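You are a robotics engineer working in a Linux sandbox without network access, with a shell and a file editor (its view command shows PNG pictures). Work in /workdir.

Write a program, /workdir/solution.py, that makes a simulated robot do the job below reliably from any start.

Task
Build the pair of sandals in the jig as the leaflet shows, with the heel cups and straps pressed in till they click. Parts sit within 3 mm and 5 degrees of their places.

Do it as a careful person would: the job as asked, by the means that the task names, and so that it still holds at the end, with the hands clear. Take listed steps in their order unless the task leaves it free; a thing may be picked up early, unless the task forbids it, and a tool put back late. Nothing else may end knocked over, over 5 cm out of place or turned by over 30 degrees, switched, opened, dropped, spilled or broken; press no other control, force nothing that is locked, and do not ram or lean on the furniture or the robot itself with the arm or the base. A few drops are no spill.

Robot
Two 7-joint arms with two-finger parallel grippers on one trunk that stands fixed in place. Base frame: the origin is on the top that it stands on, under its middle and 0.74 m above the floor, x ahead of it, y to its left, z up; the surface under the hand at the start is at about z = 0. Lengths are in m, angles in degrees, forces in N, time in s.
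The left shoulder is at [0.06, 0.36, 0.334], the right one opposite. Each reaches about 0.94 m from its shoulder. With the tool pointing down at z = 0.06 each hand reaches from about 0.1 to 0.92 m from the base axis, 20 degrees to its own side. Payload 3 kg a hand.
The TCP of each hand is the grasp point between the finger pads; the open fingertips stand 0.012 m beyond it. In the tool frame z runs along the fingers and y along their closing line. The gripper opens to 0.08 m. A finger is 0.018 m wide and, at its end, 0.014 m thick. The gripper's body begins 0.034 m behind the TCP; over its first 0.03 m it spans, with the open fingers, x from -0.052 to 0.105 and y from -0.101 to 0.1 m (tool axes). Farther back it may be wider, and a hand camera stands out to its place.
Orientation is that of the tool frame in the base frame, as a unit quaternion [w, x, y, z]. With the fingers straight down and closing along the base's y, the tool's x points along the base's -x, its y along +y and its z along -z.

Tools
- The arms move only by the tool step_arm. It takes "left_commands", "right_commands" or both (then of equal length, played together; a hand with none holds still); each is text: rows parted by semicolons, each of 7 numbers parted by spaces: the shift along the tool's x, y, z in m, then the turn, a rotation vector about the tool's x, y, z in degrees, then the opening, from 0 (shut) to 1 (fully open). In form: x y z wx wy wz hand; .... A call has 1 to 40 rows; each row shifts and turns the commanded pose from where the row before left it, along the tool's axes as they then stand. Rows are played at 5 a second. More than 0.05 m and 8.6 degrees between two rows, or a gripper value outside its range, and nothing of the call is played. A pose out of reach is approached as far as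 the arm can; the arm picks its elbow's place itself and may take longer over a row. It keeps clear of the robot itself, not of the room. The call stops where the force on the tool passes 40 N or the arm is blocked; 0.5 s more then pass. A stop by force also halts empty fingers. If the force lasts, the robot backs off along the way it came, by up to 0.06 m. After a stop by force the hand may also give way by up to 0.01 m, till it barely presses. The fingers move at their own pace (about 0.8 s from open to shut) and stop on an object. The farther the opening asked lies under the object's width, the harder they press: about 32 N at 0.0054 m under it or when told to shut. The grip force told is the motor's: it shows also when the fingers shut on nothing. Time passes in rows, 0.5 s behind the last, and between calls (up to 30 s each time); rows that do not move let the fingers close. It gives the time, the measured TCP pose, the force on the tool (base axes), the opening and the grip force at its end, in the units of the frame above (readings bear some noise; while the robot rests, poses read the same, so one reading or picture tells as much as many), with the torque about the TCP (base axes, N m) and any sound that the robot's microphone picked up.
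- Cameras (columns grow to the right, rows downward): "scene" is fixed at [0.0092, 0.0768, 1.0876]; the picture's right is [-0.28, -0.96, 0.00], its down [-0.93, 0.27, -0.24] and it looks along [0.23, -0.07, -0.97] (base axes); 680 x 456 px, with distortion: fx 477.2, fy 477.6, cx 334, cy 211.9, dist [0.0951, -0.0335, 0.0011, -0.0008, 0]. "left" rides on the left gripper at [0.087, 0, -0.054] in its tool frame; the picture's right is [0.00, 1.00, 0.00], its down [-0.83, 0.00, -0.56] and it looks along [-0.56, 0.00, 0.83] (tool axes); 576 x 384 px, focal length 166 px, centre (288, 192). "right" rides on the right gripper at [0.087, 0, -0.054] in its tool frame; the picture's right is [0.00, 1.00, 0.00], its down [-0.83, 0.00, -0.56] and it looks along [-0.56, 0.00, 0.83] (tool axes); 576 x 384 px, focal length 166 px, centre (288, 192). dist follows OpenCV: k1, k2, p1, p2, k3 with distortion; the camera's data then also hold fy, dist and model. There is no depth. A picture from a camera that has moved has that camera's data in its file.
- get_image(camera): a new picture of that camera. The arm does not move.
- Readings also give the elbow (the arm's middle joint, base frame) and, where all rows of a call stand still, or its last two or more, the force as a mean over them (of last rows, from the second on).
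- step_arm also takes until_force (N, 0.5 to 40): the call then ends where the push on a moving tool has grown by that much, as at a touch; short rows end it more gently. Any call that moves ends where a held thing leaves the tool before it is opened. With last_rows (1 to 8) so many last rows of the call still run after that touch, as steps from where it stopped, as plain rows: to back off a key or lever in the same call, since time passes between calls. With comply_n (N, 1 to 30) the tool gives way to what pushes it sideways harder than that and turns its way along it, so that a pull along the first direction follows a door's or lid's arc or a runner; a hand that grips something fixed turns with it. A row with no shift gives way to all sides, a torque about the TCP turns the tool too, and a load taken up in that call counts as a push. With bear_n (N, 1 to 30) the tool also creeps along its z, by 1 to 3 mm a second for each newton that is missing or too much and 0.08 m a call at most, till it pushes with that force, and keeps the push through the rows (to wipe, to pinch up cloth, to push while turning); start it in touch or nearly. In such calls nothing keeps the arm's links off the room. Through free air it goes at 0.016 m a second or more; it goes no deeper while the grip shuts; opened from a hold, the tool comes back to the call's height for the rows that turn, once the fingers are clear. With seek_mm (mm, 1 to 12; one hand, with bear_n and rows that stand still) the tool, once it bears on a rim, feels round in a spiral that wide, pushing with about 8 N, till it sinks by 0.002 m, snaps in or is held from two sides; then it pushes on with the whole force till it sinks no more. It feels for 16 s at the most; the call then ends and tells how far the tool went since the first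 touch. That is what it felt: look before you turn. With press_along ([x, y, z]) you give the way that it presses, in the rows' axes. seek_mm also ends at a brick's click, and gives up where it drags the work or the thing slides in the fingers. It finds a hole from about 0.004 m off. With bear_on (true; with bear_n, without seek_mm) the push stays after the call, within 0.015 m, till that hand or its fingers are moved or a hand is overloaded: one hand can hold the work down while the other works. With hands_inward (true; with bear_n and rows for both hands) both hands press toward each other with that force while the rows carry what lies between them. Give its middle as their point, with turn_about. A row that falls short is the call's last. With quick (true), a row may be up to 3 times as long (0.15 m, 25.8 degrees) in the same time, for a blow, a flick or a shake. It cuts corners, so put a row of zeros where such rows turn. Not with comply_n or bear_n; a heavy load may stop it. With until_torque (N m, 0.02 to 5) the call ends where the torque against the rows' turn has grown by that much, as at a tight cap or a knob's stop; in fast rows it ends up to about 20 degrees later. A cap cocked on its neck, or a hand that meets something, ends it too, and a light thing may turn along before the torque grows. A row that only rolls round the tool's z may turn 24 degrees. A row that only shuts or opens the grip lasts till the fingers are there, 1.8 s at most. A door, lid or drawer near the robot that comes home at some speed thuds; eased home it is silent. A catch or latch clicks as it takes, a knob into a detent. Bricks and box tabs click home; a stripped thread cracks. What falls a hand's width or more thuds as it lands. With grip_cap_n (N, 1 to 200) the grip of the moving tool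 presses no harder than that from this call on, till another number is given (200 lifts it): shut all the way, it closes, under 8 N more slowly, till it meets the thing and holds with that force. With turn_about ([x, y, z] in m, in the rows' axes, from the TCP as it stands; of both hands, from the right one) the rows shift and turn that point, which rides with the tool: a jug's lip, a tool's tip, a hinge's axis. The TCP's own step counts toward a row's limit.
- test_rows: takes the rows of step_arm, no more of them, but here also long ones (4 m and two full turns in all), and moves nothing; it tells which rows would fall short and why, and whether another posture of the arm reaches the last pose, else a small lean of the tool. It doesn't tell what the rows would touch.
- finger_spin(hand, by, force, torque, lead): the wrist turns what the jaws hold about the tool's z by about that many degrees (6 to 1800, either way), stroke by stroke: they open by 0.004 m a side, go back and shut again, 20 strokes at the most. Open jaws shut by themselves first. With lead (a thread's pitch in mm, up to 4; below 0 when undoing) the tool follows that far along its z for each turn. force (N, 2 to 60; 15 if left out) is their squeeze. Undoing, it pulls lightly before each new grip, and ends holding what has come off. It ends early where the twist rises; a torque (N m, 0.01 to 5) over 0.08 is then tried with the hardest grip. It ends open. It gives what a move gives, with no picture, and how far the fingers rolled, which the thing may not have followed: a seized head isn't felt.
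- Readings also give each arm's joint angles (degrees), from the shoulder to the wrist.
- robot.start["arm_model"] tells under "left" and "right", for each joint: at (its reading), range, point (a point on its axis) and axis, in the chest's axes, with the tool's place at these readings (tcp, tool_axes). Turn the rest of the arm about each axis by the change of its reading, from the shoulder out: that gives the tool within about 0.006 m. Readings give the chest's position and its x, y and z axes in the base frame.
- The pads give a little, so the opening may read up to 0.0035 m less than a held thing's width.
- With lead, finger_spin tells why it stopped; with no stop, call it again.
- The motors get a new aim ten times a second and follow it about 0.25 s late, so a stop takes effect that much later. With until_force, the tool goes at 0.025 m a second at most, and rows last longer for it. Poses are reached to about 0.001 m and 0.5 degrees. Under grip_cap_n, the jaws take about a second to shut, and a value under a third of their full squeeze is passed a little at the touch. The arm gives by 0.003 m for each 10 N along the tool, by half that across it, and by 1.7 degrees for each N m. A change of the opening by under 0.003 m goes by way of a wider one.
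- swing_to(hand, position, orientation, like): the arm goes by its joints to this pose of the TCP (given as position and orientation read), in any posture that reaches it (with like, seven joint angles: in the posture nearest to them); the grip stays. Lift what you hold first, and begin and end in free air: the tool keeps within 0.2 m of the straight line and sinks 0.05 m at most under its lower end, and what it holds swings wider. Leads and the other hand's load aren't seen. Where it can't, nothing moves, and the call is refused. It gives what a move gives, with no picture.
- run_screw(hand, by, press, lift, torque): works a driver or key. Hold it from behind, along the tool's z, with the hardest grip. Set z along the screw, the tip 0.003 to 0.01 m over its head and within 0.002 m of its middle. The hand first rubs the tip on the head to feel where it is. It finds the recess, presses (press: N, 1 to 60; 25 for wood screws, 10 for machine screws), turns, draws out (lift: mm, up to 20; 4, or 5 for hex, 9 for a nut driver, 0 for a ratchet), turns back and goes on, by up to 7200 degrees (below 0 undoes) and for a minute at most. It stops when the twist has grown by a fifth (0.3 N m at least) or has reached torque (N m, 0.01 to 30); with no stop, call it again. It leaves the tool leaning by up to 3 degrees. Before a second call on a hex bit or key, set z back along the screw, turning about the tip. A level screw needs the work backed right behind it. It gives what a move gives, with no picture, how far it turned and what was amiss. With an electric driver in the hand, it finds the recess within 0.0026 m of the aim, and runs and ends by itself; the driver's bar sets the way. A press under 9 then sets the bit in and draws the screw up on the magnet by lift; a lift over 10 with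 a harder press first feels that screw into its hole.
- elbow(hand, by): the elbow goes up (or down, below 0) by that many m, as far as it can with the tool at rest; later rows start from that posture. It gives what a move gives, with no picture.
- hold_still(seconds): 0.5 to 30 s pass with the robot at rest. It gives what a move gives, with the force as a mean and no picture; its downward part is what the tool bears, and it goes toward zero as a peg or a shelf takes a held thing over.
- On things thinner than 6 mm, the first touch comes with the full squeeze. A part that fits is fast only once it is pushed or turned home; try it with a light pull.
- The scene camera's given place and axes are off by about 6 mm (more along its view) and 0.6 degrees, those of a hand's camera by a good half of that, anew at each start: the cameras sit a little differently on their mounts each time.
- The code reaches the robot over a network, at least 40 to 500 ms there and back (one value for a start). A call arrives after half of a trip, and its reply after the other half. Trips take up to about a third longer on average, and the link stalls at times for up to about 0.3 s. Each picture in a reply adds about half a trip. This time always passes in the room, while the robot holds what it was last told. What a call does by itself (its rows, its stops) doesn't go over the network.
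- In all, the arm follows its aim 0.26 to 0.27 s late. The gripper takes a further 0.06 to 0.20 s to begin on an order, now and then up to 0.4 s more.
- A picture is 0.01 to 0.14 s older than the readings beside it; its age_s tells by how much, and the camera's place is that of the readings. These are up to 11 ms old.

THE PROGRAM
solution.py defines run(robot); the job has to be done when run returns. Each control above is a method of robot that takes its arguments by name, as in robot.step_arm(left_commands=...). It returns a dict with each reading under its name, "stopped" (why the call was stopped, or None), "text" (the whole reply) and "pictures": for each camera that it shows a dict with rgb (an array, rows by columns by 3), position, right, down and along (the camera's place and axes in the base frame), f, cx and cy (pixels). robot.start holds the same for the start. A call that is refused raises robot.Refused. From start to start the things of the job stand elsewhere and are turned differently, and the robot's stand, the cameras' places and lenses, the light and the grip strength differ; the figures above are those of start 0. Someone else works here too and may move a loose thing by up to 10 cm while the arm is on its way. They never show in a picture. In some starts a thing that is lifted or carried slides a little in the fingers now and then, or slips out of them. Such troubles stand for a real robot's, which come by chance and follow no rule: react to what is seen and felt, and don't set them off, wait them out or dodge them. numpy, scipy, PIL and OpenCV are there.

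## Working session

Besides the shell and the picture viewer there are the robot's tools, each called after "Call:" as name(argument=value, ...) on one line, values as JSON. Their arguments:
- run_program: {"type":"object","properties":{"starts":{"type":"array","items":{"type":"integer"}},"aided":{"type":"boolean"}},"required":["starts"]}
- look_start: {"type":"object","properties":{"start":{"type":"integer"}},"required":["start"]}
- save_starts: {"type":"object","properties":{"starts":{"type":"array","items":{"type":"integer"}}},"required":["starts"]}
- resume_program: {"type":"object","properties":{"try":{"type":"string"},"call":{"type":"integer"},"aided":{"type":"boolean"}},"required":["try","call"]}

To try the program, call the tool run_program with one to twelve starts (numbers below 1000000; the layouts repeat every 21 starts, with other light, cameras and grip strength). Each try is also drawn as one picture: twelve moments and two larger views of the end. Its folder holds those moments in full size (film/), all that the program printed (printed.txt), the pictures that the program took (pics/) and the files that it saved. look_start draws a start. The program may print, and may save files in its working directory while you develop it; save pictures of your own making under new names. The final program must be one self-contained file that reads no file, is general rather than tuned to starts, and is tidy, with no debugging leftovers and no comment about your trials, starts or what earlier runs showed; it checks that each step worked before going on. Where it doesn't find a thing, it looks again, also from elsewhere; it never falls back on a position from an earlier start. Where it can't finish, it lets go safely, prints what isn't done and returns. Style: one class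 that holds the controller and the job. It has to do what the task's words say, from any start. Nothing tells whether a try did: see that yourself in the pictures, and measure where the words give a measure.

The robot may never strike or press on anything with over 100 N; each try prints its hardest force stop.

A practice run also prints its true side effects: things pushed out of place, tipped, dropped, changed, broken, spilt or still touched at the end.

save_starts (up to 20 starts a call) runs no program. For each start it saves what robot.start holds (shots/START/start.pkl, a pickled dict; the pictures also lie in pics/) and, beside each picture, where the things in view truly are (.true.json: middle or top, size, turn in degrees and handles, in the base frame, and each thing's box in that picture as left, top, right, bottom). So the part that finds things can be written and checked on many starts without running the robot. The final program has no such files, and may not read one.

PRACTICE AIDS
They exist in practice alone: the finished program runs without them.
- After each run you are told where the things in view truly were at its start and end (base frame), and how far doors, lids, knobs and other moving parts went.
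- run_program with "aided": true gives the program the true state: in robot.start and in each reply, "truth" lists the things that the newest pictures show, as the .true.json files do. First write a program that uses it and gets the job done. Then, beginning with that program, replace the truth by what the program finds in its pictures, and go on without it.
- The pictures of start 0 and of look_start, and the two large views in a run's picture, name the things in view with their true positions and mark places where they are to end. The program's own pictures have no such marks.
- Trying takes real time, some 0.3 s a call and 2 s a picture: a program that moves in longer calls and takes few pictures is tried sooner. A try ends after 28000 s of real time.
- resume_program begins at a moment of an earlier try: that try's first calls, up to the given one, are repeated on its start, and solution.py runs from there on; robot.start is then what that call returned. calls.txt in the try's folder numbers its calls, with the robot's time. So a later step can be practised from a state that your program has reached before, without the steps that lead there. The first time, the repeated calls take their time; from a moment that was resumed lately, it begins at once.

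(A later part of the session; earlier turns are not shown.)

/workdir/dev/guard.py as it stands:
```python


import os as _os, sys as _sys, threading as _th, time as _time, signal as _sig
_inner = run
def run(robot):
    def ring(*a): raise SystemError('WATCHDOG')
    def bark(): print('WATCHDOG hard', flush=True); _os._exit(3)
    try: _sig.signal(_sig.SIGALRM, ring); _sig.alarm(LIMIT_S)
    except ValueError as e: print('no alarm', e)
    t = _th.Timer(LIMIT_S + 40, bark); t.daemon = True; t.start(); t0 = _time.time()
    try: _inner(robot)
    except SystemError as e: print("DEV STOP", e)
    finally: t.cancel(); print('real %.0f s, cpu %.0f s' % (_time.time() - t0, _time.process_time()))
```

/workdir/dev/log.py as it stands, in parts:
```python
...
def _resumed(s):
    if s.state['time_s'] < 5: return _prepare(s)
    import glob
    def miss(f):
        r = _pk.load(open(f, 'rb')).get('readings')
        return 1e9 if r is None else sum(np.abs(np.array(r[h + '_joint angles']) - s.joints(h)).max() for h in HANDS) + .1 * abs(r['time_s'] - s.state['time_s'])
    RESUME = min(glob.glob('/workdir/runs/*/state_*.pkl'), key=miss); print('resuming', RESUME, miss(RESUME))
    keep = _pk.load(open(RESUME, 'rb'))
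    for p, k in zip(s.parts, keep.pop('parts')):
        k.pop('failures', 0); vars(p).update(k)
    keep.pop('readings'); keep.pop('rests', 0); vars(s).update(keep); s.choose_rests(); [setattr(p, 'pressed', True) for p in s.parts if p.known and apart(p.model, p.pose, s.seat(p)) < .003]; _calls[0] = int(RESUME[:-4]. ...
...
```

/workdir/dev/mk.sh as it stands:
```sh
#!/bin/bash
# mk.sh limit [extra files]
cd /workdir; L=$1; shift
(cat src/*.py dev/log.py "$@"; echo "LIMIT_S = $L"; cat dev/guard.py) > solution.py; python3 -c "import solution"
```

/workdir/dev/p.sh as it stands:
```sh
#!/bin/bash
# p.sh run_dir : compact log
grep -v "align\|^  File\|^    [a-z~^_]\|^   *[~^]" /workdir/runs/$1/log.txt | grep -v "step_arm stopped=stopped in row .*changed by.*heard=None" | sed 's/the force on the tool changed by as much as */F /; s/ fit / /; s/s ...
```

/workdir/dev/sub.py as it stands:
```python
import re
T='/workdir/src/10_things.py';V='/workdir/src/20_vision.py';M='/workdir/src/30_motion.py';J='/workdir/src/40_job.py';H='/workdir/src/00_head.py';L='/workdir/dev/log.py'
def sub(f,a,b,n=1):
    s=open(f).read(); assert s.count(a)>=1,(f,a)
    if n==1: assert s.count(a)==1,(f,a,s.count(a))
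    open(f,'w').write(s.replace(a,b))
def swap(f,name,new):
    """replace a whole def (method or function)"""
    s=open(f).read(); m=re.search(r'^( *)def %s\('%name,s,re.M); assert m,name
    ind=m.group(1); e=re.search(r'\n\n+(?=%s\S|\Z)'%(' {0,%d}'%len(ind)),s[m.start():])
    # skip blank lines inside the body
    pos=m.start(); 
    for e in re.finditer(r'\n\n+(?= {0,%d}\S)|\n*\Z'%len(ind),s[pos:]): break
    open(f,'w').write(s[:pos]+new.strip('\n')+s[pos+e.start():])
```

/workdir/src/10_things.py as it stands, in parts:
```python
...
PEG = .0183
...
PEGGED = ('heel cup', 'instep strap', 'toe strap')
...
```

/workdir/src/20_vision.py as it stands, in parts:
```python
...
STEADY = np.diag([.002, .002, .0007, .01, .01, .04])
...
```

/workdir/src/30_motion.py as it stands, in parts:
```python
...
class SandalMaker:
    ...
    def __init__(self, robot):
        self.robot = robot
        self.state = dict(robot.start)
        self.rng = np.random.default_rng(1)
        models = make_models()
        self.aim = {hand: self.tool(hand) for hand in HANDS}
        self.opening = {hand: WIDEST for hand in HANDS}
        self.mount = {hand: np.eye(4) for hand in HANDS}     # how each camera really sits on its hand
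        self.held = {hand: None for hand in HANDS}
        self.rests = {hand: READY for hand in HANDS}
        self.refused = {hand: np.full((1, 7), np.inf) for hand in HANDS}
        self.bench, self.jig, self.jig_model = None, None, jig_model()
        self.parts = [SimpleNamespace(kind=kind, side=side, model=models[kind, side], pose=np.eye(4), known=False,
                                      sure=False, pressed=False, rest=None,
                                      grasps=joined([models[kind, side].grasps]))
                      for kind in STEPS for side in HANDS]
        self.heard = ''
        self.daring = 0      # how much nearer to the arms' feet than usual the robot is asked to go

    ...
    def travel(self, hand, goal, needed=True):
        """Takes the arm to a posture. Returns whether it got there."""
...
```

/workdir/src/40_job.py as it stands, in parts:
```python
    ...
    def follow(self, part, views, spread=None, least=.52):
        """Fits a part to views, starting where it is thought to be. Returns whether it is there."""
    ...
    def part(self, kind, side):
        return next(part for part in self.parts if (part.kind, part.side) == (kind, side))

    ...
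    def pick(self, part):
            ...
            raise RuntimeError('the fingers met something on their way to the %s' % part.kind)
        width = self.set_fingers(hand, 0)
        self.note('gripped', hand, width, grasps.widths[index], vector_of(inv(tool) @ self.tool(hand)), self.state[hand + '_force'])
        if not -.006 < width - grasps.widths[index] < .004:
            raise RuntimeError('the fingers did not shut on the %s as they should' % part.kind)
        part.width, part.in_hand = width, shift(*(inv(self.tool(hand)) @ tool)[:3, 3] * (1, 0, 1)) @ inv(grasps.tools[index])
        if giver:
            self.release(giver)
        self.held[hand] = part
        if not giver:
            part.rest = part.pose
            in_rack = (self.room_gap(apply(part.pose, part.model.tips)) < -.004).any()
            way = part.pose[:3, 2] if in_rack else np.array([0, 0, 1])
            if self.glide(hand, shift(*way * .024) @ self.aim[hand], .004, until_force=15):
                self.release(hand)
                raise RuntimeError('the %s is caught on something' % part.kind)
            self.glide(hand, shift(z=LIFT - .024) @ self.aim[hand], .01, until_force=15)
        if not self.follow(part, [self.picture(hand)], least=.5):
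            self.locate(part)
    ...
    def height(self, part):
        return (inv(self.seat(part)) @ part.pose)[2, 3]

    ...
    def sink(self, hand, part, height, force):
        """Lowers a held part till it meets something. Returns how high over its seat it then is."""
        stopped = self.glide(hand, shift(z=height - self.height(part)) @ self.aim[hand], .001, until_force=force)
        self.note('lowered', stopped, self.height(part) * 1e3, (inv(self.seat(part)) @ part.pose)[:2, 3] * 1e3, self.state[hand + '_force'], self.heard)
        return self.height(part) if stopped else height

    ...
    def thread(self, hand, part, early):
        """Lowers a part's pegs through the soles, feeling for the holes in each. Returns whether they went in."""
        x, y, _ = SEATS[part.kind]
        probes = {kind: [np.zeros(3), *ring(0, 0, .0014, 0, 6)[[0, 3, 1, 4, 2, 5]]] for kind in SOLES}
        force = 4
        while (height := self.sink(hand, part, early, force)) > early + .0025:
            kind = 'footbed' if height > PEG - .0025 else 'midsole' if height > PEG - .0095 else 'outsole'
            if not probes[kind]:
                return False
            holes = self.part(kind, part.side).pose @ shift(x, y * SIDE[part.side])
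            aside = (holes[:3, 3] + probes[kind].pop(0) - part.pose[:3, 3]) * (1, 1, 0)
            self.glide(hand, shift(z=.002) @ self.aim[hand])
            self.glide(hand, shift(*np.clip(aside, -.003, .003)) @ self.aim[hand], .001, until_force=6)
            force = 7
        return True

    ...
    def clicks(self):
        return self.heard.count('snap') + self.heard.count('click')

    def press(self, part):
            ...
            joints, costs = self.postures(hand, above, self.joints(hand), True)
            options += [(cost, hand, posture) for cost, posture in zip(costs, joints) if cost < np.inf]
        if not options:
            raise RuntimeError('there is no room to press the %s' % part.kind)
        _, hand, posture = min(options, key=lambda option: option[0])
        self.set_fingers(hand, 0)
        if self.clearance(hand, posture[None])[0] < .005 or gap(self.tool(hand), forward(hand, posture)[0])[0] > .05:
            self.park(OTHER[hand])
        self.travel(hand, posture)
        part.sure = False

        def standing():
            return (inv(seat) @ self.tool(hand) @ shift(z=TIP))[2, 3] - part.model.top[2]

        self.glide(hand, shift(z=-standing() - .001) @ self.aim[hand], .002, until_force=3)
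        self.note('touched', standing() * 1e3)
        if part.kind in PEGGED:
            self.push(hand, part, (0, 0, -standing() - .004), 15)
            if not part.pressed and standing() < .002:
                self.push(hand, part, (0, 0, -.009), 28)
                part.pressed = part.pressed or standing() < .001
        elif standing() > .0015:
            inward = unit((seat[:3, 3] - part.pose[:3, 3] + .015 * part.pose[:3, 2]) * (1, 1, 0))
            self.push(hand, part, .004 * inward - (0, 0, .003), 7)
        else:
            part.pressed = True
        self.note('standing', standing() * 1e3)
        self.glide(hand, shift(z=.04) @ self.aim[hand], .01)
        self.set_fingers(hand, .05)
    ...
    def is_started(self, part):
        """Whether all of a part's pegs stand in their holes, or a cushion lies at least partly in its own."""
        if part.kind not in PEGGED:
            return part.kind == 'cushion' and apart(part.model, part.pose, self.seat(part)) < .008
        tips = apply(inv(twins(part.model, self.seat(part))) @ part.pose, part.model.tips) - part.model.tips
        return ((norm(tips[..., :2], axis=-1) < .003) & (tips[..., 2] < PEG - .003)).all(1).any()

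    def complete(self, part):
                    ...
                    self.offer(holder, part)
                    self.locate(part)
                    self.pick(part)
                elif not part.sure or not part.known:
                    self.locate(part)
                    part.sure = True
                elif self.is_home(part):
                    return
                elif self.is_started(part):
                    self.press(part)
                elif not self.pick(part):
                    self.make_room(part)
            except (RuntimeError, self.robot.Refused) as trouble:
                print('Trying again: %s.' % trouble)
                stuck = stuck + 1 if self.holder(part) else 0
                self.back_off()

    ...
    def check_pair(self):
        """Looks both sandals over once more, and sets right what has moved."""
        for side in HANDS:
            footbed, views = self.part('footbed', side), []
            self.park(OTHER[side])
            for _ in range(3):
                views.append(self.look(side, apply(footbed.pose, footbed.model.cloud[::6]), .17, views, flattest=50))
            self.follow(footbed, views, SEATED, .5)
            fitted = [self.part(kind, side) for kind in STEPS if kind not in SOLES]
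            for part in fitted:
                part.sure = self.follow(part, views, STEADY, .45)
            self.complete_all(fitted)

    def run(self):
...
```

```bash
cd /workdir; ls runs | tail -3; dev/p.sh 034_start2 170 | grep -v "lowered" | head -70; echo ======; dev/p.sh 033_start2 170 | awk '/==== right heel cup/{p=1} /==== .*instep/{p=0} p'
```

```text
033_start2
033_start9
034_start2
resuming /workdir/runs/033_start2/state_624.pkl 87.11000000000001
Both outsoles are in place.
Both midsoles are in place.
Both footbeds are in place.
Both cushions are in place.
Both heel cups are in place.
Both instep straps are in place.
==== left toe strap from call 624
 1318 c631 f001 left toe strap 0.7767 doubt 0.4141 moved 0.6362 [-193.9 388.9 10.5 1.5 89.6 -1.4]
 1318 c631 pick plan right 830 1169 onward inf width 0.008067 tool z [-0.4736 0.0142 -0.8806]
 1359 c636 f002 left toe strap 0.8449 doubt 0.6054 moved 0.7197 [-194. 389.1 10. 1.7 89.7 -1.1]
 1365 c640 gripped right 0.0054 0.008067 [0.0004 -0.0001 -0.0012 0.0035 -0.003 0.0011] [-0.1, 0.3, 0.6]
 1369 c643 f003 left toe strap 0.3965 doubt 1.758 moved 6.567 [-189.8 387.5 74.3 -0.8 86.7 -0.3]
 1383 c647 f004 left toe strap 0.8275 doubt 0.5385 moved 17.64 [-191.1 387.2 81.5 -10.1 101. -2.8]
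 1383 c647 offers 0 None
Trying again: the toe strap could not be handed over.
 offer:1645 <- complete:1832
 1414 c660 f005 left toe strap 0.8336 doubt 0.2881 moved 2.352 [29.5 -345.2 19.1 -27.4 85.8 27.7]
 1414 c660 pick plan right 812 326.9 onward inf width 0.003984 tool z [0.0172 0.0093 -0.9998]
 1414 c660 pick plan right 812 326.9 onward inf width 0.003984 tool z [0.0172 0.0093 -0.9998]
 1440 c664 f006 left toe strap 0.8723 doubt 0.5856 moved 1.034 [30. -344.8 18.7 -27.8 86.3 27.8]
 1446 c668 gripped right 0.0028 0.003984 [0.0001 0.0008 -0.0007 -0.0023 -0.0003 0.0022] [-0.3, -0.9, 0.0]
 1450 c671 f007 left toe strap 0.8996 doubt 0.7781 moved 0.3122 [29.3 -344.4 82.7 -27.6 86.7 27.6]
 1450 c671 offers 74 129.4
 1459 c675 f008 left toe strap 0.6767 doubt 0.4333 moved 1.311 [6. 103.8 181.3 -38.6 66.9 44.9]
 1459 c675 pick plan left 826 65.4 onward 19.54 width 0.065 tool z [-0.534 -0.8041 -0.2614]
 1470 c679 f009 left toe strap 0.6645 doubt 0.3858 moved 1.121 [6.2 103.2 180.4 -38.5 66.8 44.4]
 1476 c682 gripped left 0.0632 0.065 [-0.0004 -0.0001 0.0002 -0.002 0.0016 -0.0028] [-0.2, 0.6, 1.1]
 1480 c685 f010 left toe strap 0.7267 doubt 0.4559 moved 0.7462 [6.6 103. 180.6 -38.2 66.8 44.7]
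 1493 c694 f011 left toe strap 0.7777 doubt 0.4548 moved 1.626 [51.8 52.3 76.3 0.5 1.4 0.3]
 1493 c694 f012 left footbed 0.882 doubt 0.4541 moved 1.32 [0.2 52.7 36.1 0.2 -0.2 -0.3]
 1495 c697 f013 left toe strap 0.766 doubt 0.5865 moved 0.6922 [51.5 51.1 62.6 0. 0.1 -0.3]
 1495 c697 f014 left footbed 0.7979 doubt 0.4769 moved 0.2921 [0.1 52.8 35.9 0.1 -0.2 -0.4]
 c698 step_arm stopped=row 22 (left hand): F was asked; the comma heard=S
 1506 c702 f015 left toe strap 0.8117 doubt 0.553 moved 1.091 [52.8 50.8 41. 0.1 -0.1 -0.6]
Both toe straps are in place.
 1521 c710 f016 left footbed 0.7049 doubt 0.3667 moved 0.4272 [0.2 53. 36. 0.1 -0.1 -0.3]
 1521 c710 f017 left cushion 0.8328 doubt 0.751 moved 0.6885 [-62.8 52.3 35.4 0.2 -0.2 0. ]
 1521 c710 f018 left heel cup 0.8209 doubt 0.3306 moved 1.117 [-65.4 52.6 41.1 0.1 0.1 -0.5]
 1521 c710 f019 left instep strap 0.7708 doubt 0.3836 moved 0.6387 [11.3 56.7 41.7 0. 0.1 0.2]
 1521 c710 f020 left toe strap 0.8416 doubt 0.3704 moved 1.034 [52.3 51.1 41.7 0.2 0.2 -0.4]
 1540 c718 f021 right footbed 0.7115 doubt 0.2868 moved 0.6547 [-0.4 -52.8 36.2 0.2 0. -0.2]
 1540 c718 f022 right cushion 0.8386 doubt 0.6292 moved 1.952 [-64.1 -52.5 35.9 -0.1 -0.1 -0. ]
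 1540 c718 f023 right heel cup 0.7891 doubt 0.2282 moved 2.025 [-65.7 -52.9 42.5 -0.1 -0.2 -0.3]
 1540 c718 f024 right instep strap 0.8347 doubt 0.4136 moved 1.011 [10.9 -56.8 41.9 -0.2 0. -179.9]
 1540 c718 f025 right toe strap 0.8106 doubt 0.5006 moved 1.309 [51.6 -51.6 41.8 0.1 0.2 0. ]
Both sandals are built.
real 365 s, cpu 117 s
======
==== right heel cup from call 316
 517 c321 f073 right heel cup 0.8838 doubt 0.2997 moved 1.166 [-204.4 -115.5 18.3 -0.1 0.3 102.7]
 517 c321 pick plan left 83 72.19 onward 36.91 width 0.0453 tool z [-0.0577 0.2473 -0.9672]
 527 c325 f074 right heel cup 0.885 doubt 0.601 moved 0.7712 [-204. -114.9 18.3 -0.6 0.3 102.6]
 534 c330 gripped left 0.0449 0.0453 [-0.0012 -0.0002 0. 0.0012 -0.004 0.0014] [-0.2, -0.8, 0.1]
 538 c333 f075 right heel cup 0.7225 doubt 0.6265 moved 0.7131 [-204.4 -114.4 81.6 -1.3 1.1 102.8]
 548 c341 f076 right heel cup 0.8506 doubt 0.5166 moved 0.5747 [-65.4 -51.3 77.1 0.3 -0.7 -0.3]
 548 c341 f077 right footbed 0.8154 doubt 0.2906 moved 0.5415 [0.8 -53.1 35.9 -0.1 -0.1 -0. ]
 552 c345 f078 right heel cup 0.807 doubt 0.6166 moved 0.8716 [-64.3 -52.3 62. -0.5 -0.8 0.2]
 552 c345 f079 right footbed 0.7931 doubt 0.3425 moved 0.3518 [1. -53.2 35.9 -0.1 -0. -0.1]
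 554 c348 f080 right heel cup 0.8232 doubt 0.5484 moved 0.9172 [-65.5 -52.4 61.9 -0.3 0.4 0.3]
 554 c348 f081 right footbed 0.828 doubt 0.315 moved 0.2415 [0.8 -53.1 35.9 -0.2 0. -0.1]
 559 c349 lowered None 1.221 [-0.9791 -0.064 ] [-0.2, -1.1, 0.4] 
 c350 step_arm stopped=None heard=S
 561 c350 pushed None -0.1696 [-1.2, 3.5, 11.6] S
 564 c354 f082 right heel cup 0.7295 doubt 0.3949 moved 0.3319 [-65.4 -52.1 40.8 -0.1 0. -0.1]
==== left heel cup from call 354
 578 c361 f083 left heel cup 0.758 doubt 0.5596 moved 1.275 [-154.5 468. 18.1 0.5 1.6 -114. ]
 578 c361 pick plan left 35 113 onward 77.92 width 0.0453 tool z [-0.2919 -0.6292 -0.7204]
 585 c365 f084 left heel cup 0.8338 doubt 0.4909 moved 0.9307 [-154.3 467.3 18.4 0.5 1.1 -114.1]
 591 c368 gripped left 0.0448 0.0453 [-0.0005 0. 0.0007 -0.0004 0.006 0.0002] [-0.1, -0.8, 1.0]
 595 c371 f085 left heel cup 0.8844 doubt 0.6452 moved 1.089 [-154.4 465.8 83.5 1.1 1.2 -113.8]
 609 c382 f086 left heel cup 0.8453 doubt 0.5002 moved 1.519 [-64.9 52.2 76.3 0.5 -1.5 -0.3]
 609 c382 f087 left footbed 0.8508 doubt 0.301 moved 1.215 [0.5 52.9 36.6 0.3 -0.4 -0. ]
 612 c385 f088 left heel cup 0.833 doubt 0.5599 moved 0.6321 [-65.8 52. 62.4 0.2 -0.4 -0.4]
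 612 c385 f089 left footbed 0.8269 doubt 0.3315 moved 0.3879 [0.4 53.1 36.7 0.5 -0.2 0. ]
 617 c386 lowered row 11 (left hand): 1.856 [1.2425 0.2967] [1.3, 0.1, 2.1] S
 619 c387 pushed row 6 (left hand): 1.562 [-0.7, 0.9, 3.6] S
 622 c391 f090 left heel cup 0.7572 doubt 0.3805 moved 0.9883 [-65.3 52.5 42.3 0.4 -0.2 0.2]
 c401 step_arm stopped=row 8 (right hand): F heard=S
 650 c401 touched -0.01611
 652 c402 pushed None 0.7963 [-1.7, -3.2, 10.0] S
 652 c402 standing -0.2175
 654 c406 f091 left heel cup 0.728 doubt 0.5198 moved 0.734 [-66. 52.8 41.4 0.4 -0.2 0.3]
Both heel cups are in place.
```

View /workdir/runs/034_start2/film.png

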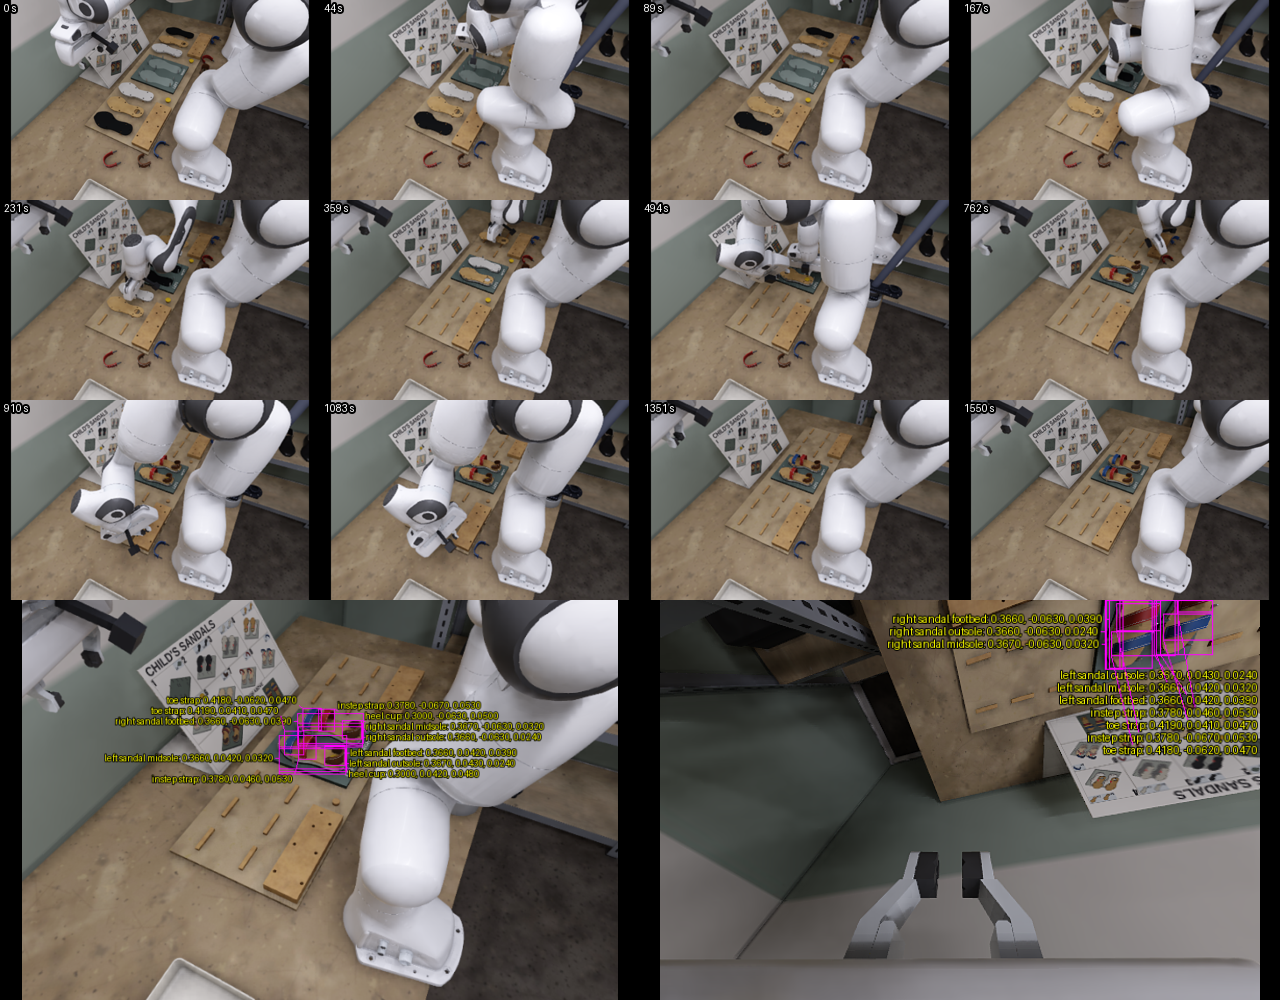

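```bash
cd /workdir; export OMP_NUM_THREADS=1 OPENBLAS_NUM_THREADS=1; python3 - <<'E'
exec(open('dev/sub.py').read())
sub(J,'''        while (height := self.sink(hand, part, early, force)) > early + .0025:
''','''        while (height := self.sink(hand, part, early, force)) > early + .0025 and self.clicks() == part.clicks_before:
''')
sub(J,'''            if not probes[kind]:
                return False
''','''            if not probes[kind]:
                return height < PEG - .0065
''')
sub(J,'''        self.held[hand] = part
        if not giver:
''','''        self.held[hand], part.pressed, part.presses, part.clicks_before = part, False, 0, self.clicks()
        if not giver:
''')
sub(M,"sure=False, pressed=False, rest=None,","sure=False, pressed=False, presses=0, rest=None,")
sub(J,'''        self.travel(hand, posture)
        part.sure = False
''','''        self.travel(hand, posture)
        part.sure, part.presses = False, part.presses + 1
''')
sub(J,"part.pressed = part.pressed or standing() < .001","part.pressed = part.pressed or standing() < .0005 + .0005 * part.presses")
sub(J,"elif self.is_started(part):","elif self.is_started(part) and (part.presses < 3 or part.kind in PEGGED and self.height(part) < .0035):")
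sub(J,'''                part.sure = self.follow(part, views, STEADY, .45)
''','''                part.sure = self.follow(part, views, STEADY, .45)
                part.pressed = part.pressed and self.height(part) < .001
''')
sub(L,"k.pop('failures', 0); vars(p).update(k)","k.pop('failures', 0); vars(p).update(k); p.presses = 0")
E
grep -h -A12 "Both toe straps" runs/033_start{9,10,15,16,19}/log.txt | grep fit | awk '{k=$6" "$7; n=NF; print $5,$6,$7,$(n-3)}' | tr -d '[]' | awk '{printf "%s ", $NF} NR%10==0{print ""}'; dev/mk.sh 4200; rm -f log.txt
```

```text
36.1 36.1 0.2 41.6 41.4 36.1 36.1 41.3 41.9 41.6 
36. 35.7 41.3 0.2 41.8 36. 0.1 41.4 42. 41.7 
35.9 36.6 40.8 41.7 41.5 35.8 35.7 40.9 41.3 41.3 
36.2 36.2 41. 41.9 -0.1 35.6 35.6 41.1 41.1 41.3 
36.4 36. 41.4 41.6 41.4 35.8 35.8 41.2 41.5 41.1 
```

```bash
cd /workdir && ls && wc -l src/*.py solution.py && cat dev/mk.sh
```

```text
dev
pics
runs
shots
solution.py
src
start0
v
   210 src/00_head.py
   279 src/10_things.py
   431 src/20_vision.py
   332 src/30_motion.py
   671 src/40_job.py
  2006 solution.py
  3929 total
#!/bin/bash
# mk.sh limit [extra files]
cd /workdir; L=$1; shift
(cat src/*.py dev/log.py "$@"; echo "LIMIT_S = $L"; cat dev/guard.py) > solution.py; python3 -c "import solution"
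```

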